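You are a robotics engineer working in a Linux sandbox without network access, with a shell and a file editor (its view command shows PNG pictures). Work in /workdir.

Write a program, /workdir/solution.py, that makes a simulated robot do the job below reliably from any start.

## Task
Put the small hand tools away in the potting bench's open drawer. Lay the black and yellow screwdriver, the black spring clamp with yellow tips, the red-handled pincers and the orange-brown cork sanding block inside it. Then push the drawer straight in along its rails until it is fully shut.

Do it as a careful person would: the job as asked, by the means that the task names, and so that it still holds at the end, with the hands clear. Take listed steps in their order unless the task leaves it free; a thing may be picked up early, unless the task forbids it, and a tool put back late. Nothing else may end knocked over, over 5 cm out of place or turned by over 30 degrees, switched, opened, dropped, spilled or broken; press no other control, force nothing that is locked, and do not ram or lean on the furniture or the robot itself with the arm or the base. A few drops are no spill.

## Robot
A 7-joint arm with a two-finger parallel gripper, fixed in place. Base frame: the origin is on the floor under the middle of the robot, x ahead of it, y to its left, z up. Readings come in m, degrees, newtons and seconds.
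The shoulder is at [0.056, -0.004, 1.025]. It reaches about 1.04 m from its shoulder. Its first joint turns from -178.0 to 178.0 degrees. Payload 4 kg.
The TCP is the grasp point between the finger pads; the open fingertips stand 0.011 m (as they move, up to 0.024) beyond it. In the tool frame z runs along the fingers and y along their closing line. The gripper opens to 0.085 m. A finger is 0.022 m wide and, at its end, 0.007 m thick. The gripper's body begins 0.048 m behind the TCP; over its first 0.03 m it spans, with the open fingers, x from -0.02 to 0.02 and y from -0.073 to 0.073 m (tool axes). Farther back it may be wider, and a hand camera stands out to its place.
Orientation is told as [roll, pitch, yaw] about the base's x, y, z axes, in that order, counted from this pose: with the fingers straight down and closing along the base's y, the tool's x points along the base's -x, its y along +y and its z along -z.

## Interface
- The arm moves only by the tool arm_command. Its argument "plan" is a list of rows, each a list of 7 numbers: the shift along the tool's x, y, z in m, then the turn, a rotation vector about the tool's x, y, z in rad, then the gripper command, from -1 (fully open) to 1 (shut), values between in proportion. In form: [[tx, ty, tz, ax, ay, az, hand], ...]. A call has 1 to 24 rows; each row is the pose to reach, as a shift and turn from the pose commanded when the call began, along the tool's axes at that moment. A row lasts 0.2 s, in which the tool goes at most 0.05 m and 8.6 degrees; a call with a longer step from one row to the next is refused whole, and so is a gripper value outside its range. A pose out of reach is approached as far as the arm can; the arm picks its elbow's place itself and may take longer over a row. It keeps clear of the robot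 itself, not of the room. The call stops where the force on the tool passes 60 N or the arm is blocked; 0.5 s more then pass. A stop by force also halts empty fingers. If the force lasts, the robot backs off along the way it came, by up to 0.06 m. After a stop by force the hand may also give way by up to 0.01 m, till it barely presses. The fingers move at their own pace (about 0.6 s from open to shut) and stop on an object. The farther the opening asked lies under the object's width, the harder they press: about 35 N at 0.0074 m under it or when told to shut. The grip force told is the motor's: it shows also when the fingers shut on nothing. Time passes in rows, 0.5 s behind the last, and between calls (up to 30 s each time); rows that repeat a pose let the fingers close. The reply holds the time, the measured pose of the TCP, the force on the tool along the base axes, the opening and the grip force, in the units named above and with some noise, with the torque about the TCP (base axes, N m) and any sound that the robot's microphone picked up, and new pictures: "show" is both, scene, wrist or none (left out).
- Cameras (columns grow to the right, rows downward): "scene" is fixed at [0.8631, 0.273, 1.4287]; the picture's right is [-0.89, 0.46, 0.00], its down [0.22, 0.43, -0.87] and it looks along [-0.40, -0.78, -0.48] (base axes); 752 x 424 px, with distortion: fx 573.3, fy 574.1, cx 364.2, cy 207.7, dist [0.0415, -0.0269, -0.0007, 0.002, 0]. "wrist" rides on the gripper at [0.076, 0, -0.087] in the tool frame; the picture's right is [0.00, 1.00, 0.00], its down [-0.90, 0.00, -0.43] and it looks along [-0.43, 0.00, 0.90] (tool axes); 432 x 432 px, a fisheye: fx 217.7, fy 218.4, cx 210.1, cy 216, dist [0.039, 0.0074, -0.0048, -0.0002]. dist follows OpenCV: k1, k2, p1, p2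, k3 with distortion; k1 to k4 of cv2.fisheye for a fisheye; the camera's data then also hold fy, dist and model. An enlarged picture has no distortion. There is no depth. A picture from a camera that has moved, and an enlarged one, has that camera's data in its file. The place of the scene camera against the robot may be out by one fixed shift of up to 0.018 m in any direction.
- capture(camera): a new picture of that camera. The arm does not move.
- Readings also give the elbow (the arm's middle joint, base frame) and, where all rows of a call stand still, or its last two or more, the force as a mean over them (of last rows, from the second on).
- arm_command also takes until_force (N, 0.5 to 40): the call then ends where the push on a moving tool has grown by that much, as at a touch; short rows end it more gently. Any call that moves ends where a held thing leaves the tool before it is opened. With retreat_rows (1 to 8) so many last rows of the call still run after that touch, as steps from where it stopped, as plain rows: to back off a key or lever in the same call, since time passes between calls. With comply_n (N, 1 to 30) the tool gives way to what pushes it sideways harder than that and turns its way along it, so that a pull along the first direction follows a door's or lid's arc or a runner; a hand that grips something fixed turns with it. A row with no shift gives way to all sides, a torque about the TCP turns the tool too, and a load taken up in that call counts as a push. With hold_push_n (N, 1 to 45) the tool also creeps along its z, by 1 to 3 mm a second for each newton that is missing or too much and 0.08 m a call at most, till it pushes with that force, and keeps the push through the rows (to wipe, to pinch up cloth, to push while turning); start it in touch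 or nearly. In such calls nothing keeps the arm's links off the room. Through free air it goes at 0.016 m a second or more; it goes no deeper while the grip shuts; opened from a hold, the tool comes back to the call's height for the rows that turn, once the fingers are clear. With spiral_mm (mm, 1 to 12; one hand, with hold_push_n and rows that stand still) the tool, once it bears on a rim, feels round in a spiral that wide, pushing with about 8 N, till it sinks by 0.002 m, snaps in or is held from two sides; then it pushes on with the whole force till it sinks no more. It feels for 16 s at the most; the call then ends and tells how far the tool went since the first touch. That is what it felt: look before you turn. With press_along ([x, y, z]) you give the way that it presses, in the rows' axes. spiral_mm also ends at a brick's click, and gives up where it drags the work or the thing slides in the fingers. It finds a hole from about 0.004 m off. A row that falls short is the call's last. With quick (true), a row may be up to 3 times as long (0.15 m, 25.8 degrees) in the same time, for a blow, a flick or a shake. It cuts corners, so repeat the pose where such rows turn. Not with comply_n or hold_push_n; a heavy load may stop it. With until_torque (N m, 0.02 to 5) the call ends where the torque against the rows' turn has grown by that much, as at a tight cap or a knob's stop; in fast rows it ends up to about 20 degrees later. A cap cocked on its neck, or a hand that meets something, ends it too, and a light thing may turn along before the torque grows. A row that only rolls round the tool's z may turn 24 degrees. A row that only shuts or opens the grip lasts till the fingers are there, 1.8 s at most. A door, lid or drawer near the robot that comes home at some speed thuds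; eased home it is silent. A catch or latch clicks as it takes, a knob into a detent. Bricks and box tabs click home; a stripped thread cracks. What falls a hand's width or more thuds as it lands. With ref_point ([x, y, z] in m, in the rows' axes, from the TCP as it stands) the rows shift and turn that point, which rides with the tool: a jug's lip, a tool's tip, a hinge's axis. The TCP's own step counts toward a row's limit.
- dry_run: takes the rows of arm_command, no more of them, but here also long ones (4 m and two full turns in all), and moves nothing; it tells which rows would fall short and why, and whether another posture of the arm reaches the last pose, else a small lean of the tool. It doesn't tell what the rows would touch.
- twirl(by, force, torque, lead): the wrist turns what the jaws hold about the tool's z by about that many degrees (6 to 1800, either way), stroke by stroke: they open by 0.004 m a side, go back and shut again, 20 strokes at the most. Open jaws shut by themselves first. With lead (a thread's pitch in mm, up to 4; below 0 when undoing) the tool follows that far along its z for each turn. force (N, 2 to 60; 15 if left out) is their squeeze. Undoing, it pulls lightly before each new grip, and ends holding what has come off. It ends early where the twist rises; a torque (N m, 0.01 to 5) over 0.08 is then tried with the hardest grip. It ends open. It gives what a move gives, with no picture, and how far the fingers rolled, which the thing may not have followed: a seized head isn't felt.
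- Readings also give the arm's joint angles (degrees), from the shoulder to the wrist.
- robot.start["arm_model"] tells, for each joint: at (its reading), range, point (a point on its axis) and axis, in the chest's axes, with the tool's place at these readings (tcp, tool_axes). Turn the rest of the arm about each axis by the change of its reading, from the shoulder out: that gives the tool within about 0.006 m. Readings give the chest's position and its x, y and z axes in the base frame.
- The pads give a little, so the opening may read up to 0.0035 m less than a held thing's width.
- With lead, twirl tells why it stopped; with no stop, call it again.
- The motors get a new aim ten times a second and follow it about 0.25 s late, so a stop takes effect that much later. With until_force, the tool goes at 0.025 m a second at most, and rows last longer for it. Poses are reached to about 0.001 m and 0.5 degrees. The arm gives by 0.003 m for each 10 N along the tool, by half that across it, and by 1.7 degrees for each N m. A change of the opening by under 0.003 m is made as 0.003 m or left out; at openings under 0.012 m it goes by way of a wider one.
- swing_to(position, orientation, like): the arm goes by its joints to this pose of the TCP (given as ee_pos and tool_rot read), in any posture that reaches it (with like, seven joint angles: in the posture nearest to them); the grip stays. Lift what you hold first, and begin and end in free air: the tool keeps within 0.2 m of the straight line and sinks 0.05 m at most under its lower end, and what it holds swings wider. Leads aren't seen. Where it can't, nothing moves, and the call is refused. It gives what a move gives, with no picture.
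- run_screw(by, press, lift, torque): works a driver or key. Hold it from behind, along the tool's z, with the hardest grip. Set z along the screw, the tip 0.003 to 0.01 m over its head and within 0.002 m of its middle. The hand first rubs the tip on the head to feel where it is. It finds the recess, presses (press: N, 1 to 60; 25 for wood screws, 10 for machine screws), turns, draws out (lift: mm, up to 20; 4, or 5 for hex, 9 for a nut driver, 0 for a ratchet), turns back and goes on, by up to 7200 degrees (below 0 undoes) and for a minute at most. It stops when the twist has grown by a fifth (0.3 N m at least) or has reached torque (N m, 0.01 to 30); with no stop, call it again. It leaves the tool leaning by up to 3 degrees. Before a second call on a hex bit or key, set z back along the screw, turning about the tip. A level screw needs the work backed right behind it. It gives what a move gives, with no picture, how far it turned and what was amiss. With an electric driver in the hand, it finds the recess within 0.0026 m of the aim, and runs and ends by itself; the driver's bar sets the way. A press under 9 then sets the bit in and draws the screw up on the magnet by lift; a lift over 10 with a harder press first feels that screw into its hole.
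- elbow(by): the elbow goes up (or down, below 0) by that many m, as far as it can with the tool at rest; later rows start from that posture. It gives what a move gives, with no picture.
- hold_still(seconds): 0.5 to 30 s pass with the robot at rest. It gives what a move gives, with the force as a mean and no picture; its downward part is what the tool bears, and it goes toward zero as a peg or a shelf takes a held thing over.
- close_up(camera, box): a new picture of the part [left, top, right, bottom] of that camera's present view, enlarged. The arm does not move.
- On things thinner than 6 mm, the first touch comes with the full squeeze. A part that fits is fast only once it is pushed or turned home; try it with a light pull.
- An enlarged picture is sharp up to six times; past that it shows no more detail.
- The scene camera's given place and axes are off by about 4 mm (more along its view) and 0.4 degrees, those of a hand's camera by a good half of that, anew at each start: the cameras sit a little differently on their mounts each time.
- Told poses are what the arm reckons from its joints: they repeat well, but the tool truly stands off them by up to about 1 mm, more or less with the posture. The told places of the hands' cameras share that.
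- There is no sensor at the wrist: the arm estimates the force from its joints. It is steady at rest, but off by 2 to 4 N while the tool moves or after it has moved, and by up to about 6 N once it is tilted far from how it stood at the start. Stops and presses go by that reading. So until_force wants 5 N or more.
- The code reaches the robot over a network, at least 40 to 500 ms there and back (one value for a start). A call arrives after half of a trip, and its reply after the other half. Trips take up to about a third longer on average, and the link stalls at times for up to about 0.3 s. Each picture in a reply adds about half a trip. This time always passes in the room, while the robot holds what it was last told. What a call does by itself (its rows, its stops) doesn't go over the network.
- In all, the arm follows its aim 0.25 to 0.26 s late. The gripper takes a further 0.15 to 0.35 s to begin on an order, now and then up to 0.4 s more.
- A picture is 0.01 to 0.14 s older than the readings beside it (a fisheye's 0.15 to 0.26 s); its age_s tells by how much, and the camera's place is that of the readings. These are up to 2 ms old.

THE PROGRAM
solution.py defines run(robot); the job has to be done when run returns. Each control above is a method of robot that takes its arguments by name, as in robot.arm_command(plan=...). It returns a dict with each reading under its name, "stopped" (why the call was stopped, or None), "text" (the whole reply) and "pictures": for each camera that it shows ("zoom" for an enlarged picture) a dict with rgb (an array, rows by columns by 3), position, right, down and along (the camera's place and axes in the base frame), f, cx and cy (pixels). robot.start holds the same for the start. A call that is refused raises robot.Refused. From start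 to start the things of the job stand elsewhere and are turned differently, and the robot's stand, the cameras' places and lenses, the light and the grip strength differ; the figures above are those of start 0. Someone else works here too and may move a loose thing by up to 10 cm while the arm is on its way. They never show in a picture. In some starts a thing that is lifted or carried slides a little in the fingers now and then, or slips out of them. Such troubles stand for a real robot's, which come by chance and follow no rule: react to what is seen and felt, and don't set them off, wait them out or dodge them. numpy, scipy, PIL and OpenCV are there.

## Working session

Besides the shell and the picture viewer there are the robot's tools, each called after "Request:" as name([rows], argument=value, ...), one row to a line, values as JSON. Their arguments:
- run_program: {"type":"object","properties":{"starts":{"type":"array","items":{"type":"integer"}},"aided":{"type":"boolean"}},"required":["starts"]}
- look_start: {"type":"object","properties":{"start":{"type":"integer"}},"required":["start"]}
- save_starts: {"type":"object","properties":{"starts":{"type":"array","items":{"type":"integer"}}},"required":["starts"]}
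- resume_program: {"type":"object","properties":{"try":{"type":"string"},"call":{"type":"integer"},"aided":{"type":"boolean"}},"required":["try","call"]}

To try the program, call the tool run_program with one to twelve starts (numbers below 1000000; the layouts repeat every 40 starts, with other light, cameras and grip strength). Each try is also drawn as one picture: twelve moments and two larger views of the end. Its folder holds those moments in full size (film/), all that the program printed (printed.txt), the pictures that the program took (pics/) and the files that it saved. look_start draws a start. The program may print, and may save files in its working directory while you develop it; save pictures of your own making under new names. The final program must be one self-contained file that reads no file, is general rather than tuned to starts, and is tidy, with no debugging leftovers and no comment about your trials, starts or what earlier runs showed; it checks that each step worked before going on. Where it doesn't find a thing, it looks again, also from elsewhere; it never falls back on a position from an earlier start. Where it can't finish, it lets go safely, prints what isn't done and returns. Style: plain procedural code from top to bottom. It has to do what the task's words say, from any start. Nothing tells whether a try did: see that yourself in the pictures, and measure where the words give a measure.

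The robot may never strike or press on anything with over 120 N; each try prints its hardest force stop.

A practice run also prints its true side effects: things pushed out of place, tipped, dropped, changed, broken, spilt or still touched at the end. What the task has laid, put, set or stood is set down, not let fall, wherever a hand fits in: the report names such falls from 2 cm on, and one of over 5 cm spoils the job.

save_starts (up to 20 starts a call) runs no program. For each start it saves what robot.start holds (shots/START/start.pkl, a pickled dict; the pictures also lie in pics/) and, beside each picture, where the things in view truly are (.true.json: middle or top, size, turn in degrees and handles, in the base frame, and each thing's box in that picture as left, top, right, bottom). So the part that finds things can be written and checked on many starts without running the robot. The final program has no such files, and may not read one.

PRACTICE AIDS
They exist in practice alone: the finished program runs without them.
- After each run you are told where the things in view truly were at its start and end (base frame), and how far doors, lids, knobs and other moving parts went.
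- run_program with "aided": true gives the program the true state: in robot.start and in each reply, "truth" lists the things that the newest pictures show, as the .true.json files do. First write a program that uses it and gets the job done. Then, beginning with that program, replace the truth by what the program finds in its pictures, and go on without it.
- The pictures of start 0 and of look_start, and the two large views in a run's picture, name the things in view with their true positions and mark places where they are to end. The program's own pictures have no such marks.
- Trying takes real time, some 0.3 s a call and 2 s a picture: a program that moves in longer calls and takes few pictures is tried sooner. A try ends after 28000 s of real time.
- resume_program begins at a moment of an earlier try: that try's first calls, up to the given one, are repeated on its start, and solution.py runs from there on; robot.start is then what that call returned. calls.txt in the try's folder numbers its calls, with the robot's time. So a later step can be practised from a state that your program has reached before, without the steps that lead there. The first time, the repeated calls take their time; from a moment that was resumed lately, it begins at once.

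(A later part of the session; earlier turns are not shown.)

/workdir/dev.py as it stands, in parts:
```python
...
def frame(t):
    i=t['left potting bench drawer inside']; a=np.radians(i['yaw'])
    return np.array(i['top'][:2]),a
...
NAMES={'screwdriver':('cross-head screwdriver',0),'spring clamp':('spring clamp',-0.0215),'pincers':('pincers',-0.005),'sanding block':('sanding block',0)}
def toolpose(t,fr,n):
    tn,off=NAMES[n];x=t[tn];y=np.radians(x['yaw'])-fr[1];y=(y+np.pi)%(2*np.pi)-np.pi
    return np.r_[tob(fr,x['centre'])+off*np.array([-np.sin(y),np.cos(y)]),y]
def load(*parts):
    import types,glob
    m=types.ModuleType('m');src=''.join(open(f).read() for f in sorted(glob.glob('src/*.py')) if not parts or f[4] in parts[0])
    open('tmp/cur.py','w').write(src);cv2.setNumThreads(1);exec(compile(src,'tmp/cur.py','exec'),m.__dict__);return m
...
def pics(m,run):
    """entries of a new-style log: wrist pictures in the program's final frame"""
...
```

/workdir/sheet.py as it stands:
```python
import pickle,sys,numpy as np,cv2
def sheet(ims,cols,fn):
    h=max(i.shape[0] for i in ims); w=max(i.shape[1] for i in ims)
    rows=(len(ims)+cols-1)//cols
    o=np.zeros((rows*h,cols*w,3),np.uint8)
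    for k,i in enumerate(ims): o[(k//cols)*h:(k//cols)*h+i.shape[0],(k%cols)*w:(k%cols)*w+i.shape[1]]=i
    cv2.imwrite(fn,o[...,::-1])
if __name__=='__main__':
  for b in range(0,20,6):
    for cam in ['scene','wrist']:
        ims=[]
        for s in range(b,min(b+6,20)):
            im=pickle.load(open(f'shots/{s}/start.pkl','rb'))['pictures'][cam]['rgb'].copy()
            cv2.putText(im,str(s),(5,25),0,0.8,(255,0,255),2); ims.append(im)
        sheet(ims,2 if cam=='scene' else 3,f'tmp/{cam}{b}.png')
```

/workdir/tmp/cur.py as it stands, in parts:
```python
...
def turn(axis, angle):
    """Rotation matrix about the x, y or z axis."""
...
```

```bash
cd /workdir && cat src/f_move.py; cat logov.py dev.py ed.py
```

```text
# ---------------------------------------------------------------- moving and looking

def told_pose(reading):
    """The measured position and axes of the hand in the base frame."""
    axes = Rotation.from_euler("xyz", reading["tool_rot"], degrees=True).as_matrix() @ turn("y", np.pi)
    return np.array(reading["ee_pos"]), axes


def hand_pose(job):
    """The same in the bench frame."""
    bench = turn("z", job.frame[2])
    position, axes = told_pose(job.reading)
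    return (position - [job.frame[0], job.frame[1], 0]) @ bench, bench.T @ axes


def angle_between(axes, other):
    return np.arccos(np.clip((np.trace(axes.T @ other) - 1) / 2, -1, 1))


def aimed_pose(job):
    """The pose from which the next rows count: the last one commanded, if the hand has got there."""
    position, axes = hand_pose(job)
    if job.aim and np.linalg.norm(job.aim[0] - position) < 0.003 and angle_between(job.aim[1], axes) < 0.02:
        return job.aim
    return position, axes


def follow(job, poses, **options):
    """Move through the poses, one a row. Tells whether the last was reached without a stop."""
    origin, basis = aimed_pose(job)
    hand = float(np.clip(1 - 2 * job.opening / MAX_OPENING, -1, 1))
    for first in range(0, len(poses), 24):
        part = poses[first:first + 24]
        plan = [[*map(float, (position - origin) @ basis),
                 *map(float, Rotation.from_matrix(basis.T @ axes).as_rotvec()), hand] for position, axes in part]
        job.reading = job.robot.arm_command(plan=plan, **options)
        job.aim = origin, basis = part[-1]
        position, axes = hand_pose(job)
        if job.reading["stopped"] or np.linalg.norm(position - origin) > 0.012 or angle_between(axes, basis) > 0.06:
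            job.aim = None
            return False
    return True


def straight(job, position, axes, step=0.03, **options):
    """Move along a straight line in rows of at most step."""
    origin, basis = aimed_pose(job)
    swing = Rotation.from_matrix(basis.T @ axes).as_rotvec()
    rows = int(max(np.linalg.norm(position - origin) / step, np.linalg.norm(swing) / 0.13)) + 1
    return follow(job, [(origin + (position - origin) * t, basis @ Rotation.from_rotvec(swing * t).as_matrix())
                        for t in np.arange(1, rows + 1) / rows], **options)


def set_opening(job, opening):
    job.opening = opening
    follow(job, [aimed_pose(job)])


def route(job, corners, step):
    """Rows through corners given as (x, y, z, lean x, lean y, twist), kept within the arm's length."""
    scale = np.array([1, 1, 1, 0.25, 0.25, 0.25])
    poses = []
    for point in along_line(np.array(corners) * scale, 0.005) / scale:
        axes = hand_axes(point[3:5], bearing(job, point[:3]) + point[5])
        pose = (drawn_in(job, point[:3], axes), axes)
        if not poses or np.linalg.norm(pose[0] - poses[-1][0]) > step or angle_between(axes, poses[-1][1]) > 0.115:
            poses.append(pose)
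    return poses[1:] + [pose]


def travel(job, position, axes, load=None):
    """Take the hand, with the points `load` that it carries, to a pose by the clearest short route."""
    origin, basis = aimed_pose(job)
    last_joint = np.radians(job.reading["joint angles"][6])
    start = np.r_[origin, lean_and_spin(basis)[0], last_joint + wrap(twist(job, origin, basis) - last_joint)]
    end = np.r_[position, lean_and_spin(axes)[0], twist(job, position, axes)]
    body = np.vstack(hand_pieces(MAX_OPENING) + ([] if load is None else [load]))
    room = free_room(heights_without(job, []), FLOOR_Z)
    plans = [[start, end]]
    for lift in (0, 0.03, 0.06, 0.1, 0.15, 0.2):
        z = max(start[2], end[2]) + lift
        up, down = np.r_[start[:2], z, start[3:]], np.r_[end[:2], z, end[3:]]
        plans.append([start, up, down, end])
        for hub in ((0.0, 0.08), (0.2, 0.08)):
            plans.append([start, up, np.r_[hub, down[2:]], down, end])
            plans.append([start, up, np.r_[hub, up[2:]], np.r_[hub, down[2:]], down, end])
    best, least = None, np.inf
    for corners in plans:
        poses = route(job, corners, 0.035 if load is None else 0.025)
        cost = sum(0.2 + crowding(clearance(room, body @ a.T + p - 0.012 * UP) / 1.5) for p, a in poses)
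        if load is not None:
            cost += 5 * sum(p[1] < EDGE_Y + 0.03 and abs(p[0]) > HALF_WIDTH - 0.05 for p, _ in poses)
        if cost < least:
            best, least = poses, cost
        if least < 0.2 * len(best) + 0.5:
            break
    return follow(job, best)


def wrist_shot(reply, reading):
    """A wrist picture as it was told, with the state of the hand."""
    position, axes = told_pose(reading)
    return Record(picture=reply["pictures"]["wrist"], position=position, axes=axes, opening=reading["gripper_width"])


def wrist_picture(job, shot):
    """A shot's picture in the bench frame, from the camera's true place and with the hand masked."""
    picture = {**shot.picture, "position": shot.picture["position"] + shot.axes @ job.camera_offset, "shot": shot}
    picture["speckle"] = speckle_of(picture["rgb"])
    picture["hand"] = hand_mask(picture, shot.position, shot.axes, round(shot.opening, 3))
    return in_frame(picture, job.frame)


def look(job):
    return wrist_picture(job, wrist_shot(job.robot.capture(camera="wrist"), job.reading))


def viewing_axes(job, position):
    """The hand's axes for looking down from here, with its camera side toward the bench."""
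    heading = np.pi / 2 + wrap(bearing(job, position) - np.pi / 2) / 2
    return hand_axes(turn("z", heading)[:2, 0] * (0.35 if position[1] < -0.1 else 0.55), heading)


def look_from(job, places):
    """A wrist picture from each of these places, the nearest first."""
    job.opening = MAX_OPENING
    here = hand_pose(job)[0]
    pictures = []
    for position in sorted(np.array(places), key=lambda place: np.linalg.norm(place - here)):
        travel(job, position, viewing_axes(job, position))
        pictures.append(look(job))
    return pictures


def swing_to(job, position, axes):
    """Go to a pose high in the free air in the arm's plainest posture, or else in the one it has."""
    target = placed(position, job.frame)
    angles = Rotation.from_matrix(turn("z", job.frame[2]) @ axes @ turn("y", np.pi)).as_euler("xyz", degrees=True)
    first_joint = np.degrees(wrap(bearing(job, position) + job.frame[2]))
    try:
        job.reading = job.robot.swing_to(position=target.tolist(), orientation=angles.tolist(),
                                         like=[float(first_joint), 10, 0, 85, 0, 65, 0])
        job.aim = None
    except job.robot.Refused:
        travel(job, position, axes)




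# ======== development overlay: logging
import pickle as _pk, sys as _sys
_T={};_L=[];_J=[];_OUT=[]
np.set_printoptions(precision=3,suppress=True,linewidth=200)
def _p(*a): _OUT.append(' '.join(str(x) for x in a))
_N={'screwdriver':('cross-head screwdriver',0),'spring clamp':('spring clamp',-0.0215),'pincers':('pincers',-0.005),'sanding block':('sanding block',0)}
def _true(job,n):
    tn,off=_N[n];x=_T[tn];y=wrap(np.radians(x['yaw'])-job.frame[2])
    c=(np.array(x['centre'])-[*job.frame[:2],0])@turn('z',job.frame[2])
    return np.r_[c[:2]+off*np.array([-np.sin(y),np.cos(y)]),y],c[2],x['tilt']
class _Rob:
    def __init__(s,r):
        s.r=r;s.start=r.start;s.Refused=r.Refused;s.n=0;s.last=r.start;s.note('start',r.start,[])
    def note(s,k,rep,who):
        for t in rep.get('truth',[]): _T[t['name']]=t
        if 'ee_pos' in rep: s.last=rep
        if rep['pictures']: _L.append(dict(n=s.n,who=who,pictures=rep['pictures'],truth=dict(_T),fresh=[t['name'] for t in rep.get('truth',[])],reading={a:s.last[a] for a in ('ee_pos','tool_rot','gripper_width')},frame=getattr(_J[0],'frame',None) if _J else None))
    def __getattr__(s,k):
        def f(**kw):
            rep=getattr(s.r,k)(**kw);s.n+=1;who=[];fr=_sys._getframe(1)
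            while fr and fr.f_code.co_name!='run':
                if fr.f_code.co_name not in('follow','_w','<listcomp>'): who.append(fr.f_code.co_name+(':'+fr.f_locals['name'] if isinstance(fr.f_locals.get('name'),str) else ''))
                fr=fr.f_back
            s.note(k,rep,who)
            if 'ee_pos' in rep and _J:
                j=_J[0];p=(np.array(rep['ee_pos'])-[*j.frame[:2],0])@turn('z',j.frame[2])
                extra=[l for l in rep['text'].split('\n') if l.split(':')[0] not in('clock','ee_pos','tool_rot','ft_force','moment','gripper_width','grasp_force','joint angles','elbow','chest position','chest axes','mean force') and 'joints allow' not in l]
                _p(s.n,rep['clock'],'<'.join(who[:3]),np.round(p*1000,1),'F',rep['ft_force'],'w',rep['gripper_width'],rep['grasp_force'],np.round(rep['joint angles']).astype(int),*(['!!',*extra] if extra else []))
            return rep
        return f
def _trace(n,show):
    f=globals()[n]
    def _w(*a,**k):
        if a and hasattr(a[0],'robot') and not _J: _J.append(a[0])
        r=f(*a,**k);m=show(r,*a)
        if m: _p('   #',n,*m)
        return r
    globals()[n]=_w
_deg=lambda p:np.r_[p[0]*1000,p[1]*1000,np.degrees(p[2])].round(1)
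_trace('set_frame',lambda r,j,f:None)
_trace('choose_berth',lambda r,j,n,*a:[n,r and (_deg(r.pose),'g%.3f slide %.3f cost %.1f grip %.1f'%(r.ground,r.slide,r.cost,r.grip.cost),np.array(r.grip.style)*[57.3,57.3,1000,57.3,1000],np.degrees(lean_and_spin(r.axes)[0]).round())])
for _n in ('rake_nearer','drag_nearer'): _trace(_n,lambda r,j,n,k:[n,k.grip and np.array(k.grip.style)*[57.3,57.3,1000,57.3,1000],'cost %.1f'%k.cost,'want',_deg(k.after.pose),'got',n in j.sightings and _deg(j.sightings[n].pose)])
_trace('pick_up',lambda r,j,n,g:[n,bool(r)])
_trace('put_back',lambda r,j,n,g:[n])
_trace('lay_down',lambda r,j,n,*a:[n,r])
def _err(j,n,l):
    if _N[n][0] not in _T: return ''
    p,z,t=_true(j,n);d=l.pose-p;k=TOOLS[n].symmetry
    return 'err%s%s'%(_deg(np.r_[(d@turn('z',p[2]))[:2],wrap(d[2]*k)/k]),'' if abs(z-l.ground-TOOLS[n].height/2)<0.004 else ' Z%.3f tilt%d'%(z,t))
def _sh(r,j,*a):
    w=a[2] if len(a)>2 else None
    return [f"[{n[:4]} {_deg(l.pose)} {'T' if l.ground==TOP_Z else 'D'} {getattr(l,'score',0):.2f}/{getattr(l,'shown',0):.2f} {_err(j,n,l)}{' gape%.2f'%l.gape if l.gape else ''}]" for n,l in j.sightings.items() if w in (None,n) and (len(a)<2 or l.ground==a[1])] or ['LOST']
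for _n in ('survey','follow_tools'): _trace(_n,_sh)
_trace('find_missing',lambda r,j,p:p and _sh(r,j))
def _fe(j):
    i=_T.get('left potting bench drawer inside')
    return i and _deg(j.frame-np.array([*i['top'][:2],np.radians(i['yaw'])]))
_trace('refine_frame',lambda r,j,s:[r,'err',_fe(j),'cam',j.camera_offset*1000])
_trace('fit_bench',lambda r,*a:[_deg(r[0]),round(r[1],2)])
_trace('shut_drawer',lambda r,j:[r,pushing_pose(0.3,0.68)[0]])
def _held(job,name):
    job.robot.capture(camera='wrist')
    if _N[name][0] in _T:
        t=_T[_N[name][0]];p,a=told_pose(job.reading);_p('   # held',name,((np.array(t['centre'])-p)@a*1000).round(),'tilt',t['tilt'])
#EXTRA
_run=run
def run(robot):
    try: _run(_Rob(robot))
    finally:
        open('log.txt','w').write('\n'.join(_OUT)+'\n');_pk.dump(_L,open('log.pkl','wb'))
import pickle,json,numpy as np,cv2
from sheet import sheet
def truth(s):
    t={}
    for c in ['scene','wrist']:
        for x in json.load(open(f'shots/{s}/pics/000_{c}.true.json'))['things']: t.setdefault(x['name'],x)
    return t
def start(s): return pickle.load(open(f'shots/{s}/start.pkl','rb'))
def frame(t):
    i=t['left potting bench drawer inside']; a=np.radians(i['yaw'])
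    return np.array(i['top'][:2]),a
def R2(a): return np.array([[np.cos(a),-np.sin(a)],[np.sin(a),np.cos(a)]])
def tob(fr,p): return (np.array(p)[...,:2]-fr[0])@R2(fr[1])
def project(p,P):
    d=np.asarray(P,float)-np.asarray(p['position'])
    x=d@np.asarray(p['right']);y=d@np.asarray(p['down']);z=d@np.asarray(p['along'])
    k=p.get('dist')
    if p.get('model')=='fisheye':
        r=np.hypot(x,y)+1e-12;th=np.arctan2(r,z);t2=th*th
        s=th*(1+t2*(k[0]+t2*(k[1]+t2*(k[2]+t2*k[3]))))/r;x=x*s;y=y*s
    else:
        z=np.maximum(z,1e-3);x=x/z;y=y/z
        if k is not None:
            r2=np.minimum(x*x+y*y,2);s=1+r2*(k[0]+r2*(k[1]+r2*k[4]))
            x,y=x*s+2*k[2]*x*y+k[3]*(r2+2*x*x),y*s+k[2]*(r2+2*y*y)+2*k[3]*x*y
    return np.stack([p['cx']+p['f']*x,p['cy']+p.get('fy',p['f'])*y],-1)
def ortho(p,fr,z,u0,u1,v0,v1,res):
    u,v=np.meshgrid(np.arange(u0,u1,res),np.arange(v1,v0,-res))
    xy=np.stack([u,v],-1)@R2(fr[1]).T+fr[0]
    m=project(p,np.dstack([xy,np.full(u.shape,z)])).astype(np.float32)
    return cv2.remap(p['rgb'],m[...,0],m[...,1],cv2.INTER_CUBIC)
def grid(im,u0,u1,v0,v1,res,step=0.05):
    im=im.copy();o=im.copy()
    for u in np.arange(np.ceil(u0/step)*step,u1,step):
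        x=int(round((u-u0)/res));cv2.line(o,(x,0),(x,9999),(0,255,255),1);cv2.putText(im,f'{u*100:.0f}',(x+2,12),0,0.4,(255,0,255),1)
    for v in np.arange(np.ceil(v0/step)*step,v1,step):
        y=int(round((v1-v)/res));cv2.line(o,(0,y),(9999,y),(0,255,255),1);cv2.putText(im,f'{v*100:.0f}',(2,y-2),0,0.4,(255,0,255),1)
    return cv2.addWeighted(im,0.7,o,0.3,0)
def loadpic(fn):
    p=json.load(open(fn.replace('.png','.json')));p['rgb']=cv2.imread(fn)[...,::-1].copy()
    for k in ['position','right','down','along']: p[k]=np.array(p[k])
    return p
def plane(p,o,e1,e2,u0,u1,v0,v1,res):
    u,v=np.meshgrid(np.arange(u0,u1,res),np.arange(v1,v0,-res))
    m=project(p,np.asarray(o)+u[...,None]*e1+v[...,None]*e2).astype(np.float32)
    return cv2.remap(p['rgb'],m[...,0],m[...,1],cv2.INTER_CUBIC)
def inbench(p,fr):
    M=np.eye(3);M[:2,:2]=R2(fr[1]);q=dict(p)
    q['position']=(np.asarray(p['position'])-np.r_[fr[0],0])@M
    for k in ['right','down','along']: q[k]=np.asarray(p[k])@M
    return q
def wire(im,p,b,sc=1,col=(255,0,0)):
    import itertools
    C=np.array(list(itertools.product(b[0:2],b[2:4],b[4:6])))
    for i in range(8):
        for j in [1,2,4]:
            if not i&j:
                q=(project(p,np.linspace(C[i],C[i|j],30))+0.5)*sc-0.5
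                cv2.polylines(im,[np.round(q*8).astype(np.int32)],False,col,1,cv2.LINE_AA,3)
NAMES={'screwdriver':('cross-head screwdriver',0),'spring clamp':('spring clamp',-0.0215),'pincers':('pincers',-0.005),'sanding block':('sanding block',0)}
def toolpose(t,fr,n):
    tn,off=NAMES[n];x=t[tn];y=np.radians(x['yaw'])-fr[1];y=(y+np.pi)%(2*np.pi)-np.pi
    return np.r_[tob(fr,x['centre'])+off*np.array([-np.sin(y),np.cos(y)]),y]
def load(*parts):
    import types,glob
    m=types.ModuleType('m');src=''.join(open(f).read() for f in sorted(glob.glob('src/*.py')) if not parts or f[4] in parts[0])
    open('tmp/cur.py','w').write(src);cv2.setNumThreads(1);exec(compile(src,'tmp/cur.py','exec'),m.__dict__);return m
def entries(m,pattern='runs/00[78]*/log.pkl'):
    """wrist pictures in the true bench frame with the true lying tools"""
    import glob
    from scipy.spatial.transform import Rotation
    for f in sorted(glob.glob(pattern)):
        L=pickle.load(open(f,'rb'));fr=frame(L[0]['truth']);F=np.r_[fr[0],fr[1]]
        off=m.camera_offset([m.wrist_shot(e,e['reading']) for e in L[:5]])
        for e in L[1:]:
            if 'wrist' not in e['pictures']: continue
            job=m.Record(frame=F,reading=e['reading'],camera_offset=off)
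            p=m.wrist_picture(job,m.wrist_shot(e,e['reading']));ly={};held=None
            for n,(tn,_) in NAMES.items():
                t=e['truth'][tn];g=t['centre'][2]-m.TOOLS[n].height/2
                for G in (m.TOP_Z,m.FLOOR_Z):
                    if abs(g-G)<0.006: ly[n]=m.Record(pose=toolpose(e['truth'],fr,n),ground=G,fresh=tn in e['fresh'])
                if n not in ly: held=n
            yield m.Record(run=f.split('/')[1],n=e['n'],who=e['who'],pic=p,lying=ly,held=held,job=job,e=e,fr=fr)
def overlay(m,im,p,n,pose,G,col,sc=1):
    one=np.zeros(im.shape[:2],np.uint8)
    for k in m.tool_pieces(n)[1]:
        u,v,ok=m.project(p,m.placed(k,pose,G+m.TOOLS[n].height/2));m.fill_hull(one,(np.c_[u,v]+0.5)*sc-0.5,1)
    cv2.drawContours(im,cv2.findContours(one,cv2.RETR_LIST,1)[0],-1,col,1)
def crop(m,p,n,marks,G,half=60,sc=2,rgb=None):
    im=cv2.resize(p['rgb'] if rgb is None else rgb,None,fx=sc,fy=sc,interpolation=cv2.INTER_CUBIC)
    for pose,col in marks: overlay(m,im,p,n,pose,G,col,sc)
    u,v,_=m.project(p,np.r_[marks[0][0][:2],G]);im=np.pad(im,((half*sc,)*2,(half*sc,)*2,(0,0)))
    u,v=int(np.clip(u,0,431)*sc),int(np.clip(v,0,431)*sc)
    return im[v:v+2*half*sc,u:u+2*half*sc].copy()
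def pics(m,run):
    """entries of a new-style log: wrist pictures in the program's final frame"""
    L=pickle.load(open(f'runs/{run}/log.pkl','rb'));F=L[-1]['frame'];fr=(F[:2],F[2])
    off=m.camera_offset([m.wrist_shot(e,e['reading']) for e in L if 'survey' in e['who']][:4])
    for e in L[1:]:
        if 'wrist' in e['pictures']:
            job=m.Record(frame=F,reading=e['reading'],camera_offset=off)
            yield m.Record(run=run,n=e['n'],who=e['who'],get=lambda e=e,job=job:m.wrist_picture(job,m.wrist_shot(e,e['reading'])),job=job,e=e,fr=fr)
def sub(fn,a,b,count=1):
    fn=__import__('glob').glob(f'src/{fn}_*.py')[0] if len(fn)==1 else fn
    s=open(fn).read();assert s.count(a)==count,(fn,a,s.count(a));open(fn,'w').write(s.replace(a,b))
def fun(fn,name,new):
    import re
    fn=__import__('glob').glob(f'src/{fn}_*.py')[0]
    s=open(fn).read();i=s.index(f'def {name}(');j=s.find('\n\n\n',i);j=len(s) if j<0 else j+3
    open(fn,'w').write(s[:i]+(new.strip('\n')+'\n\n\n' if new else '')+s[j:])
```

```bash
cd /workdir && cat src/g_steps.py
```

```text
# ---------------------------------------------------------------- surveys

OVERLOOK = np.array([0.05, -0.15, 1.14])
DRAWER_VIEWS = [(0.2, -0.13, 1.06), (-0.12, -0.21, 1.06)]
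BENCH_VIEWS = [(-0.07, 0.03, 1.1), (0.32, 0.0, 1.1)]
LOW_VIEWS = [(0.17, -0.17, 0.89), (-0.08, -0.17, 0.89)]
OTHER_VIEWS = [(0.13, 0.08, 1.08), (-0.2, 0.12, 1.12), (0.45, -0.03, 1.1)]


def set_frame(job, frame):
    job.frame, job.aim = frame, None
    job.shoulder = (SHOULDER - [frame[0], frame[1], 0]) @ turn("z", frame[2])


def refine_frame(job, shots):
    """Fit the camera's place and the bench frame to these shots. Tells whether the bench is really there."""
    job.camera_offset = camera_offset(shots)
    change, score = fit_bench([wrist_picture(job, shot) for shot in shots], np.zeros(3))
    set_frame(job, job.frame + turn("z", job.frame[2]) @ change)
    return score > 0.33


def find_bench(job):
    """Find the bench with its open drawer, looking round if need be. Tells whether it was found."""
    start = job.robot.start
    shots = [wrist_shot(start, start)]
    for headings in ((), (), (-1.0, 0.0, 1.0), (2.0, -2.0)):
        set_frame(job, np.zeros(3))
        for heading in headings:
            outward = turn("z", heading)[:, 0]
            swing_to(job, SHOULDER + 0.4 * outward + 0.2 * UP, hand_axes(0.7 * outward[:2], heading))
            shots.append(look(job)["shot"])
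        set_frame(job, guess_bench([start["pictures"]["scene"], *(wrist_picture(job, shot) for shot in shots)]))
        swing_to(job, OVERLOOK, viewing_axes(job, OVERLOOK))
        shots.append(look(job)["shot"])
        if refine_frame(job, shots[-1:]):
            return True
    return False


def map_drawer(job, pictures):
    """Note what lies in the drawer besides the tools."""
    stowed = with_tools(np.zeros_like(job.drawer), {name: job.sightings[name] for name in stowed_tools(job)})
    by_a_tool = ndimage.binary_dilation(stowed > 0, iterations=5)
    job.drawer = np.maximum(box_heights(DRAWER_WALLS), np.where(by_a_tool, job.drawer, drawer_contents(pictures)))


def stowed_tools(job):
    return [name for name, lying in job.sightings.items() if lying.ground < TOP_Z]


def follow_tools(job, pictures, ground, wanted=None):
    """Find the tools known on this ground again. The wanted one is forgotten if it is no longer about."""
    for name, known in list(job.sightings.items()):
        found = known.ground == ground and find_tool(name, pictures, ground, known)
        if found and (name == wanted or found.quality > known.quality
                      or has_moved(known, found) and found.quality > known.quality - 0.15):
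            job.sightings[name] = found
        elif name == wanted:
            del job.sightings[name]


def find_missing(job, pictures):
    """Search these pictures for the tools whose place is not known, then new ones from more and more places."""
    for places in ([], BENCH_VIEWS, DRAWER_VIEWS, OTHER_VIEWS, LOW_VIEWS):
        missing = [name for name in TOOLS if name not in job.sightings]
        if missing and places:
            pictures = look_from(job, places)
        for name in missing:
            finds = list(filter(None, (find_tool(name, pictures, ground) for ground in (TOP_Z, FLOOR_Z))))
            if finds:
                job.sightings[name] = max(finds, key=lambda found: found.quality)


def survey(job):
    """Take stock of the drawer and the worktop."""
    shots = [picture["shot"] for picture in look_from(job, DRAWER_VIEWS) + look_from(job, BENCH_VIEWS)]
    refine_frame(job, shots)
    pictures = [wrist_picture(job, shot) for shot in shots]
    job.bench = np.maximum(job.bench, pots_in(pictures))
    map_drawer(job, pictures[:2])
    for name in TOOLS:
        if found := find_tool(name, pictures, TOP_Z):
            job.sightings[name] = found


# ---------------------------------------------------------------- handling the tools

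def rise_clear(job):
    """Lift the hand straight up till it is well above the worktop."""
    position, axes = hand_pose(job)
    if position[2] < TOP_Z + 0.08:
        straight(job, drawn_in(job, np.r_[position[:2], TOP_Z + 0.09], axes), axes)


def look_again(job, name):
    """Draw the hand back from a tool and see where that lies now."""
    rise_clear(job)
    position, axes = hand_pose(job)
    job.opening = MAX_OPENING
    travel(job, position - 0.06 * axes[:, 2], axes)
    follow_tools(job, [look(job)], job.sightings[name].ground, name)


def rake_nearer(job, name, rake):
    """Hook the fingers behind a far tool and slide it toward the robot."""
    before = job.sightings[name]
    job.opening = MAX_OPENING
    if not travel(job, rake.position + 0.08 * UP - 0.06 * rake.axes[:, 2], rake.axes):
        return
    follow_tools(job, [look(job)], TOP_Z, name)
    if name not in job.sightings or has_moved(before, job.sightings[name]):
        return
    position = rake.position + (job.sightings[name].pose - before.pose) * [1, 1, 0]
    job.opening = RAKE_OPENING
    if straight(job, position + 0.045 * UP, rake.axes) and straight(job, position, rake.axes, 0.005, until_force=8):
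        straight(job, position + rake.pull * (1 + 0.018 / np.linalg.norm(rake.pull)), rake.axes, 0.01, until_force=12)
        job.sightings[name] = rake.after
    look_again(job, name)


def is_holding(job):
    if job.reading["stopped"]:
        job.reading = job.robot.hold_still(seconds=1)
    return job.opening == 0 and job.reading["gripper_width"] > 0.003


def reach_round(job, name, grip):
    """Lower the open fingers round a tool, checking its place on the way. Gives the grip so reached, or None."""
    before = job.sightings[name]
    job.opening = MAX_OPENING
    if not travel(job, grip.position + 0.07 * UP - 0.04 * grip.axes[:, 2], grip.axes):
        return None
    for height in (TOOLS[name].height + 0.015, 0.0):
        follow_tools(job, [look(job)], before.ground, name)
        lying = job.sightings.get(name)
        if not lying or has_moved(before, lying):
            return None
        grip = make_grip(job, name, lying, free_room(heights_without(job, [name]), lying.ground), grip.part, grip.style)
        if not grip:
            return None
        job.opening = grip.opening
        goal = drawn_in(job, grip.position + grip.rise + between_pads(grip.axes) * height, grip.axes)
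        straight(job, goal, grip.axes, 0.005, until_force=9)
        if np.linalg.norm(hand_pose(job)[0] - goal) > 0.004:
            straight(job, drawn_in(job, goal + 0.04 * between_pads(grip.axes), grip.axes), grip.axes, 0.015)
            return None
    return grip


def take_hold(job, name, planned):
    """Shut the fingers on a lying tool. Gives the grip, or None if it is not as expected."""
    grip = reach_round(job, name, planned)
    if grip:
        if grip.rise[2] > 0.001:
            set_opening(job, grip.part.width + 0.004)
            straight(job, grip.position + 0.2 * grip.rise, grip.axes)
        set_opening(job, 0)
        if abs(job.reading["gripper_width"] - grip.part.width) < 0.008 and job.sightings[name].gape < 0.1:
            return grip
        let_go(job, name, grip.opening)
        look_again(job, name)
    job.failures.append((name, *planned.style[:2]))
    return None


def pick_up(job, name, grip):
    """Grip a tool and lift it. Gives the grip, or None; a tool that slides in the fingers is set down again."""
    grip = take_hold(job, name, grip)
    if not grip:
        return None
    width = job.reading["gripper_width"]
    straight(job, drawn_in(job, grip.position + 0.055 * UP, grip.axes), grip.axes, 0.012)
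    if is_holding(job) and grip.part.wedge and job.reading["gripper_width"] < width - 0.0009:
        put_back(job, name, grip)
    if is_holding(job):
        return grip
    look_again(job, name)
    return None


def drag_nearer(job, name, drag):
    """Grip a tool and slide it over the worktop to where it can be lifted well."""
    grip = take_hold(job, name, drag.grip)
    if grip:
        position, axes = hand_on(name, grip.hold, drag.after.pose)
        straight(job, grip.position + 0.003 * UP, grip.axes)
        straight(job, position + 0.003 * UP, axes, 0.01, until_force=12)
        let_go(job, name, grip.opening)
        job.sightings[name] = drag.after
        look_again(job, name)


def let_go(job, name, opening):
    """Open the fingers that far, or a little more than they are, and draw them up off the tool."""
    set_opening(job, max(job.reading["gripper_width"] + RELEASE_PLAY, opening))
    position, axes = aimed_pose(job)
    straight(job, drawn_in(job, position + between_pads(axes) * TOOLS[name].height, axes), axes, 0.01)


def load_points(name, grip):
    """Points on the underside of a held tool, in the hand's frame."""
    return (tool_footprint(name) - TOOLS[name].height / 2 * UP - grip.hold[0]) @ grip.hold[1]


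def lay_down(job, name, berth):
    """Carry the held tool to its berth, lower it till it touches, and let go. Tells whether that worked."""
    entry = berth.position + [0, -berth.slide, SLIDE_HEIGHT]
    if not travel(job, entry + (TOP_Z - berth.ground) * UP, berth.axes, load_points(name, berth.grip)):
        return False
    #LOOK
    if (is_holding(job) and straight(job, entry, berth.axes, 0.015, until_force=12)
            and straight(job, berth.position + SLIDE_HEIGHT * UP, berth.axes, 0.015, until_force=12)):
        #LOOK
        straight(job, berth.position + (FLOOR_Z - berth.ground - 0.002) * UP, berth.axes, 0.003, until_force=8)
        if hand_pose(job)[0][2] < berth.position[2] + 0.012:
            let_go(job, name, berth.grip.part.width + 0.004)
            return True
    if hand_pose(job)[0][2] < entry[2] + 0.01:
        straight(job, np.r_[hand_pose(job)[0][:2], entry[2]], berth.axes, 0.015, until_force=15)
        straight(job, entry, berth.axes, 0.015, until_force=15)
    return False


def put_back(job, name, grip):
    """Set the held tool down where it was picked up."""
    if np.linalg.norm(hand_pose(job)[0] - grip.position) > 0.07:
        travel(job, grip.position + 0.055 * UP, grip.axes, load_points(name, grip))
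    straight(job, grip.position + grip.rise, grip.axes, 0.004, until_force=8)
    let_go(job, name, grip.opening)


def stow(job, name, berth, later):
    """Take one tool into the drawer, to another berth if this one is blocked, and look at the outcome."""
    grip = pick_up(job, name, berth.grip)
    if not grip:
        return
    del job.sightings[name]
    #LOOK
    blocked = []
    while berth and not lay_down(job, name, berth):
        rise_clear(job)
        blocked.append(berth)
        berth = is_holding(job) and len(blocked) < 3 and choose_berth(job, name, [grip], later, blocked)
    if berth:
        job.laid.add(name)
        job.sightings[name] = presumed(berth.pose, FLOOR_Z)
    elif is_holding(job):
        put_back(job, name, grip)
    rise_clear(job)
    pictures = look_from(job, DRAWER_VIEWS)
    follow_tools(job, pictures, FLOOR_Z, name)
    if name not in job.sightings:
        find_missing(job, pictures + look_from(job, BENCH_VIEWS))
    if berth:
        job.sightings.setdefault(name, presumed(berth.pose, FLOOR_Z))
    map_drawer(job, pictures)


def stow_next(job, waiting):
    """Work on the first of the waiting tools that can be had. Gives its name, or None."""
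    for name in filter(job.sightings.get, waiting):
        grips, shift = way_to_fetch(job, name, [])
        if shift:
            (drag_nearer if shift.grip else rake_nearer)(job, name, shift)
            return name
        later = later_berths(job, name, waiting) if grips else []
        berth = grips and choose_berth(job, name, grips, later)
        if berth:
            stow(job, name, berth, later)
            return name
    return None


def waiting_tools(job, attempts):
    """The tools still to be laid, in their order; one that keeps failing waits for the others.

    A tool that has fallen into the drawer may be propped on something, so it is laid anew if it can be lifted out.
    """
    done = [name for name in stowed_tools(job) if name in job.laid or attempts.count(name) > 6
            or placed(tool_outline(name), job.sightings[name].pose)[:, 1].max() > EDGE_Y - 0.005]
    return sorted((name for name in TOOLS if name not in done), key=lambda name: attempts.count(name) // 5)


def stow_tools(job):
    """Put the tools into the drawer."""
    attempts = []
    while waiting_tools(job, attempts) and len(attempts) < 28 and attempts.count(None) < 3:
        if abs(job.reading["joint angles"][2]) > 35:
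            travel(job, OVERLOOK, viewing_axes(job, OVERLOOK))
            swing_to(job, OVERLOOK, viewing_axes(job, OVERLOOK))
        find_missing(job, [])
        attempts.append(stow_next(job, waiting_tools(job, attempts)))
        rise_clear(job)
        if attempts[-1] is None:
            job.sightings = {name: job.sightings[name] for name in stowed_tools(job)}


# ---------------------------------------------------------------- shutting the drawer

STROKE = EDGE_Y + RECESS - PANEL_Y[0]


def pushing_pose(travelled, lean):
    """The hand's pose with its fingertips against the handle of a drawer pushed in that far."""
    axes = hand_axes((0, lean), np.pi / 2)
    touch = np.array([0, HANDLE_Y + 0.005 + travelled, HANDLE_Z]) - 0.005 * axes[:, 0]
    return touch - axes @ [0.011, 0, tip_reach(0.02) - 0.012], axes


def is_home(job):
    return hand_pose(job)[0][1] > pushing_pose(STROKE - 0.006, 0.68)[0][1]


def push_on(job, pose, step, force):
    """Push to a pose or till the drawer is home. If it resists before, ease off and try once more."""
    for _ in range(2):
        if straight(job, *pose, step, until_force=force) or is_home(job):
            return True
        position, axes = hand_pose(job)
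        straight(job, position - [0, 0.01, 0], axes)
    return False


def shut_drawer(job):
    """Push the drawer in by its handle, tipping the hand to pass under the worktop. Tells whether it is home."""
    for lean in (0.1, 0.0, -0.1, -0.2, -0.3):
        position, axes = pushing_pose(-0.025, lean)
        if arm_strain(job, position, axes) < 99:
            break
    job.opening = 0.02
    shut = (travel(job, position + 0.17 * UP, axes) and straight(job, position, axes, until_force=12)
            and push_on(job, pushing_pose(0.1, 0.1), 0.01, 25)
            and push_on(job, pushing_pose(STROKE - 0.06, 0.68), 0.01, 25)
            and push_on(job, pushing_pose(STROKE + 0.015, 0.68), 0.004, 14))
    position, axes = hand_pose(job)
    straight(job, position - [0, 0.1 if position[1] > -0.1 else 0.01, 0], axes)
    rise_clear(job)
    return shut


def do_job(job):
    """Do the whole job. Gives what is not done, or None."""
    if not find_bench(job):
        return "the bench with its open drawer was not found, so nothing was put away"
    survey(job)
    stow_tools(job)
    left_out = [name for name in TOOLS if name not in stowed_tools(job)]
    if left_out:
        return f"the drawer is still open and lacks the {', the '.join(left_out)}"
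    return None if shut_drawer(job) else "the tools are in the drawer, but it is not fully shut"


def run(robot):
    job = Record(robot=robot, reading=robot.start, opening=MAX_OPENING, camera_offset=np.zeros(3),
                 drawer=box_heights(DRAWER_WALLS), bench=box_heights([WORKTOP, *VICE]),
                 sightings={}, failures=[], laid=set())
    undone = do_job(job)
    print(f"Not done: {undone}." if undone else "The four tools are in the drawer and it is shut.")
```

```bash
cd /workdir && tail -n 75 runs/020_start19/log.txt | cut -c1-230; cat runs/020_start19/printed.txt; ls runs/020_start19 runs/020_start19/film
```

```text
53 169.8 is_holding<pick_up:spring clamp<stow:spring clamp [ 61.1  95.8 956.2] F [0.3, 0.9, -0.2] w 0.0 20.6 [  73   58    7   29   -5   89 -101]
54 170.5 straight<rise_clear<look_again:spring clamp [ 60.9  95.7 969.6] F [-0.5, 0.8, -0.9] w 0.0 20.3 [  73   58    7   26   -5   92 -102]
55 171.6 travel<look_again:spring clamp<pick_up:spring clamp [  56.7   85.3 1029.6] F [0.6, 0.2, -1.5] w 0.0853 0.1 [  72   59    7   13   -6  104 -102]
   # follow_tools [spri [ 82.5  86.  148.9] T 0.62/1.00 err[-2.  -0.5  0.1]]
   # pick_up spring clamp False
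   # choose_berth spring clamp (array([-102.,  -48.,  -30.]), 'g0.727 slide 0.036 cost 5.5 grip 0.9', array([180.013,   0.   ,  15.   ,  -4.   ,  22.   ]), array([1., 3.]))
57 190.2 travel<reach_round:spring clamp<take_hold:spring clamp [  56.3   91.6 1015.8] F [0.8, -0.4, 0.6] w 0.0853 0.1 [  72   60    7   14   -6  102 -102]
   # follow_tools [spri [ 81.3  89.1 148.9] T 0.66/1.00 err[ 0.7 -2.5  0. ]]
59 196.3 straight<reach_round:spring clamp<take_hold:spring clamp [ 56.6  99.4 944. ] F [-0.2, -0.2, -0.3] w 0.0785 0.1 [  74   59    7   30   -5   88 -101]
   # follow_tools [spri [ 79.2  88.9 148.8] T 0.63/1.00 err[ 2.4 -1.3 -0. ]]
61 200.9 straight<reach_round:spring clamp<take_hold:spring clamp [ 56.6 101.1 904.2] F [0.0, -0.3, -0.4] w 0.078 0.1 [  74   59    6   35   -5   82 -101]
62 202.8 set_opening<take_hold:spring clamp<pick_up:spring clamp [ 56.7 101.1 904.6] F [-0.1, -0.3, -0.3] w 0.0565 24.6 [  74   59    6   35   -5   81 -101]
63 204.3 straight<pick_up:spring clamp<stow:spring clamp [ 56.7 101.3 958.4] F [-0.1, -0.1, -2.0] w 0.0565 25.3 [  73   60    7   25   -5   92 -102]
   # pick_up spring clamp True
   # held spring clamp [28. 23. 11.] tilt 1
65 211.9 travel<lay_down:spring clamp<stow:spring clamp [-67.1 -79.  953.3] F [-0.7, 0.2, -1.4] w 0.0555 23.9 [ 59  31 -32  88  19  64  38]
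66 213.1 travel<lay_down:spring clamp<stow:spring clamp [-80.1 -97.2 952.5] F [0.4, 0.2, -1.6] w 0.0555 23.4 [ 56  30 -37  92  21  63  51]
   # held spring clamp [31. 21. 11.] tilt 8
68 220.0 straight<lay_down:spring clamp<stow:spring clamp [-79.5 -97.4 799.4] F [0.7, 0.5, -1.6] w 0.0555 24.0 [ 62  42 -28 103  32  40  42]
69 222.0 straight<lay_down:spring clamp<stow:spring clamp [-80.  -61.8 799.6] F [0.0, -0.4, -1.5] w 0.0555 23.3 [ 64  45 -29  96  31  44  43]
   # held spring clamp [31. 21. 12.] tilt 8
71 226.2 straight<lay_down:spring clamp<stow:spring clamp [-79.3 -60.5 757.3] F [-0.9, 1.2, 0.8] w 0.0555 23.6 [ 65  49 -26  97  34  38  41] !! stopped in row 16: the force on the tool changed by as much as was asked; the commande
72 227.7 set_opening<let_go:spring clamp<lay_down:spring clamp [-80.  -61.3 757.5] F [-0.6, 1.0, 0.2] w 0.0628 0.7 [ 65  50 -26  96  34  39  42]
73 228.9 straight<let_go:spring clamp<lay_down:spring clamp [-80.8 -62.8 782.4] F [-0.1, -0.1, -0.2] w 0.0625 0.0 [ 64  47 -28  96  32  42  43]
   # lay_down spring clamp True
74 231.0 straight<rise_clear<stow:spring clamp [-81.5 -62.  970.5] F [0.3, 1.0, 0.1] w 0.0625 0.1 [ 59  33 -37  82  22  69  52]
75 233.6 travel<look_from<stow:spring clamp [-119.2 -209.1 1060.7] F [0.4, 0.7, -0.4] w 0.0853 0.1 [ 46  -7 -30 113  -9  54  14]
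77 236.3 travel<look_from<stow:spring clamp [ 200.2 -126.6 1060.2] F [0.1, 0.3, -0.4] w 0.0853 0.0 [ 34  24 -18  78   0  61  21]
   # follow_tools [spri [-107.4  -38.8  -29.2] D 0.60/1.00 err[-2.2  2.3  0.9]]
79 250.2 travel<reach_round:pincers<take_hold:pincers [ 271.8  107.4 1018.9] F [0.4, 0.2, -0.6] w 0.0853 0.0 [ 50  64 -27  13  15  82  84]
   # follow_tools [pinc [329.   93.2 138.1] T 0.78/0.95 err[4.3 1.  0.3]]
81 256.1 straight<reach_round:pincers<take_hold:pincers [268.  118.2 943. ] F [-0.2, -0.7, 0.0] w 0.044 0.2 [ 48  63 -27  29  15  67  82]
   # follow_tools [pinc [330.7  92.3 138.1] T 0.73/0.62 err[2.4 0.5 0.3]]
83 260.1 straight<reach_round:pincers<take_hold:pincers [277.6 125.9 915.2] F [-0.5, -1.6, -0.2] w 0.044 0.2 [ 48  67 -27  26  15  66  83]
84 261.3 set_opening<take_hold:pincers<drag_nearer:pincers [277.4 126.  914.9] F [-0.5, -1.1, -0.3] w 0.026 0.1 [ 48  66 -27  27  16  66  83]
85 262.0 straight<take_hold:pincers<drag_nearer:pincers [277.5 127.1 912.4] F [-0.7, -1.3, -0.2] w 0.026 0.1 [ 48  67 -27  26  16  66  83]
86 263.2 set_opening<take_hold:pincers<drag_nearer:pincers [277.8 127.2 915.2] F [0.1, -0.4, 2.3] w 0.0 20.4 [ 48  67 -27  26  16  66  83]
87 264.6 set_opening<let_go:pincers<take_hold:pincers [277.8 127.2 912.4] F [0.6, -0.1, -0.6] w 0.0445 0.1 [ 48  66 -27  27  16  65  83]
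88 265.5 straight<let_go:pincers<take_hold:pincers [273.9 122.1 927.6] F [1.5, -0.6, -0.6] w 0.0447 0.1 [ 48  64 -27  29  15  65  82]
89 266.5 straight<rise_clear<look_again:pincers [273.6 121.5 967.3] F [0.4, -0.2, -1.8] w 0.0445 0.1 [ 49  64 -27  22  15  72  83]
90 268.3 travel<look_again:pincers<take_hold:pincers [ 268.8   95.7 1019. ] F [-0.1, 0.2, -0.2] w 0.0853 0.0 [ 47  58 -27  25  14  75  83]
   # follow_tools [pinc [335.4  99.2 134.2] T 0.76/0.97 err[ 2.8  0.9 -0.6]]
   # drag_nearer pincers [  0.     13.001  58.    -22.002  22.   ] cost 2.7 want [ 11.7 106.1 138.3] got [335.4  99.2 134.2]
92 273.9 travel<reach_round:pincers<take_hold:pincers [ 281.7  110.3 1013.8] F [0.3, -0.3, -0.1] w 0.0853 0.0 [ 47  65 -30  13  11  80  84]
   # follow_tools [pinc [335.4  98.9 134.3] T 0.80/0.95 err[ 2.6  1.1 -0.5]]
94 279.3 straight<reach_round:pincers<take_hold:pincers [277.5 125.9 944.4] F [1.3, -0.3, 0.2] w 0.0445 0.1 [ 45  66 -30  26  11  67  84]
   # follow_tools [pinc [335.4  99.4 133.8] T 0.74/0.59 err[ 3.   0.8 -1. ]]
96 283.4 straight<reach_round:pincers<take_hold:pincers [286.8 135.5 916.3] F [0.9, -1.5, -0.3] w 0.0445 0.0 [ 46  69 -29  23  11  65  85]
97 284.6 set_opening<take_hold:pincers<drag_nearer:pincers [286.5 135.7 915.8] F [1.0, -1.4, -0.4] w 0.0265 0.1 [ 46  69 -29  23  11  65  85]
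98 285.4 straight<take_hold:pincers<drag_nearer:pincers [287.1 135.6 913.5] F [0.3, -1.0, -0.7] w 0.0265 0.1 [ 46  69 -29  24  11  65  85]
99 286.7 set_opening<take_hold:pincers<drag_nearer:pincers [287.  135.6 916.1] F [-0.2, -2.4, 2.0] w 0.0 14.7 [ 46  69 -29  24  11  65  85]
100 288.1 set_opening<let_go:pincers<take_hold:pincers [287.  135.6 914.1] F [1.0, -0.9, -0.9] w 0.044 0.1 [ 46  70 -29  22  11  66  85]
101 289.1 straight<let_go:pincers<take_hold:pincers [282.9 131.3 927.6] F [0.9, -0.7, -1.2] w 0.044 0.0 [ 46  68 -29  24  11  66  84]
102 290.2 straight<rise_clear<look_again:pincers [282.1 132.4 967.6] F [1.6, -1.2, -1.0] w 0.044 0.1 [ 48  69 -29  12  11  76  84]
103 291.7 travel<look_again:pincers<take_hold:pincers [ 281.1  103.7 1018. ] F [1.1, -0.8, -0.4] w 0.0848 0.0 [ 46  63 -29  16  10  79  84]
   # follow_tools [pinc [340.  104.2 132.7] T 0.77/0.87 err[ 2.6  0.6 -0.2]]
   # drag_nearer pincers [  0.     20.001  58.    -22.002  22.   ] cost 2.7 want [230.3 131.8 104.2] got [340.  104.2 132.7]
105 296.1 travel<reach_round:pincers<take_hold:pincers [ 293.6  109.9 1012.5] F [0.7, -0.5, 0.0] w 0.0848 0.1 [ 42  67 -34  13   4  79  89]
   # follow_tools [pinc [339.3 103.1 132.5] T 0.79/0.74 err[ 2.2  1.9 -0.3]]
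107 301.5 straight<reach_round:pincers<take_hold:pincers [285.1 128.9 941. ] F [0.4, -0.1, 0.3] w 0.0445 0.1 [ 41  69 -34  24   4  66  90]
   # follow_tools [pinc [340.3 103.4 132.4] T 0.72/0.52 err[ 1.8  0.9 -0.5]]
109 304.8 straight<reach_round:pincers<take_hold:pincers [294.6 136.9 912.8] F [1.6, -0.9, 0.8] w 0.0445 0.1 [ 42  72 -34  20   4  67  91]
110 306.0 set_opening<take_hold:pincers<drag_nearer:pincers [294.3 136.8 912. ] F [1.4, -1.2, 0.4] w 0.0265 0.0 [ 42  72 -34  20   4  66  91]
111 307.5 straight<take_hold:pincers<drag_nearer:pincers [295.2 137.3 911. ] F [1.0, -1.8, 2.9] w 0.026 0.1 [ 42  73 -34  20   4  66  91]
112 308.7 set_opening<take_hold:pincers<drag_nearer:pincers [295.4 137.8 915.6] F [0.1, -1.9, 6.4] w 0.0 15.2 [ 42  72 -34  21   4  66  91]
113 311.2 set_opening<let_go:pincers<take_hold:pincers [295.8 137.9 916.5] F [1.4, -0.4, -0.7] w 0.0447 0.1 [ 43  73 -34  18   4  68  91]
114 312.2 straight<let_go:pincers<take_hold:pincers [291.5 133.6 923.9] F [2.1, -0.8, 0.3] w 0.0447 0.0 [ 42  71 -34  22   4  66  90]
115 313.3 straight<rise_clear<look_again:pincers [289.  131.4 969.8] F [0.4, -0.8, 0.2] w 0.0447 0.0 [ 44  70 -33  14   4  74  89]
116 314.8 travel<look_again:pincers<take_hold:pincers [ 294.5   96.5 1019. ] F [0.6, -0.2, 0.4] w 0.0848 0.1 [ 40  64 -34  20   3  75  89]
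   # follow_tools [pinc [346.8 109.6 133.3] T 0.75/0.80 err[ 2.2  1.1 -0.5]]
   # drag_nearer pincers [  0.     30.002  58.    -22.002  22.   ] cost 2.2 want [320.9 110.2  72.7] got [346.8 109.6 133.3]
118 320.6 travel<look_from<find_missing:sanding block [ 319.9   -0.5 1100.7] F [0.5, -1.6, -0.8] w 0.0848 0.1 [ 37  43 -18  44   1  66  22]
120 323.6 travel<look_from<find_missing:sanding block [ -70.2   29.4 1100.8] F [0.3, -0.1, -0.6] w 0.0848 0.0 [ 63  19 -23  83   9  48  -2]
122 331.8 travel<look_from<find_missing:sanding block [ -70.2   29.4 1100.8] F [0.4, -0.1, -0.6] w 0.0848 0.2 [ 63  19 -23  83   9  48  -2]
124 334.9 travel<look_from<find_missing:sanding block [ 319.9   -0.2 1099.9] F [1.3, -0.2, -0.8] w 0.0848 0.0 [ 37  42 -19  44   2  65  22]
Not done: the drawer is still open and lacks the pincers, the sanding block.
runs/020_start19:
calls.txt
film
film.png
log.pkl
log.txt
pics
printed.txt
solution.py

runs/020_start19/film:
00_0s.png
01_15s.png
02_53s.png
03_87s.png
04_100s.png
05_126s.png
06_154s.png
07_201s.png
08_226s.png
09_265s.png
10_312s.png
11_335s.png
```

```bash
cd /workdir && grep -n "survey" runs/020_start19/log.txt | grep '#' | sed 's/  */ /g'; python3 - <<'E'
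from dev import *
m=load()
P=list(pics(m,'020_start19'))
print([(p.n,p.who[:3]) for p in P if p.n>76])
t=P[-1].e['truth']
for n in NAMES: print(n,toolpose(t,P[-1].fr,n))
print(P[-1].job.frame, (m.SHOULDER-np.r_[P[-1].job.frame[:2],0])@m.turn('z',P[-1].job.frame[2]))
ims=[p.e['pictures']['wrist']['rgb'] for p in P if p.n in (80,82,91,95,108,119)]
cv2.imwrite('tmp/a.png',np.vstack([np.hstack(ims[:3]),np.hstack(ims[3:6])])[...,::-1])
E
```

```text
10: # survey [scre [-112.8 250.5 179.4] T 0.68/1.00 err[-0.1 -0.7 3.6]] [spri [ 86.8 85.2 147.6] T 0.62/1.00 err[-0.9 -4.8 -1.2]] [pinc [331.5 93.5 138.3] T 0.76/1.00 err[ 2.7 -0.9 0.4]]
[(78, ['look', 'look_from', 'stow:spring clamp']), (80, ['look', 'reach_round:pincers', 'take_hold:pincers']), (82, ['look', 'reach_round:pincers', 'take_hold:pincers']), (91, ['look', 'look_again:pincers', 'take_hold:pincers']), (93, ['look', 'reach_round:pincers', 'take_hold:pincers']), (95, ['look', 'reach_round:pincers', 'take_hold:pincers']), (104, ['look', 'look_again:pincers', 'take_hold:pincers']), (106, ['look', 'reach_round:pincers', 'take_hold:pincers']), (108, ['look', 'reach_round:pincers', 'take_hold:pincers']), (117, ['look', 'look_again:pincers', 'take_hold:pincers']), (119, ['look', 'look_from', 'find_missing:sanding block']), (121, ['look', 'look_from', 'find_missing:sanding block']), (123, ['look', 'look_from', 'find_missing:sanding block']), (125, ['look', 'look_from', 'find_missing:sanding block'])]
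screwdriver [ 0.01612826 -0.0186464   2.9463704 ]
spring clamp [-0.10669753 -0.0418686  -0.52683481]
pincers [0.34913896 0.10874992 2.33550516]
sanding block [-0.14738224  0.13288352 -0.63155457]
[0.22181148 0.56059411 0.00323604] [-0.16562473 -0.56006108  1.025     ]
```

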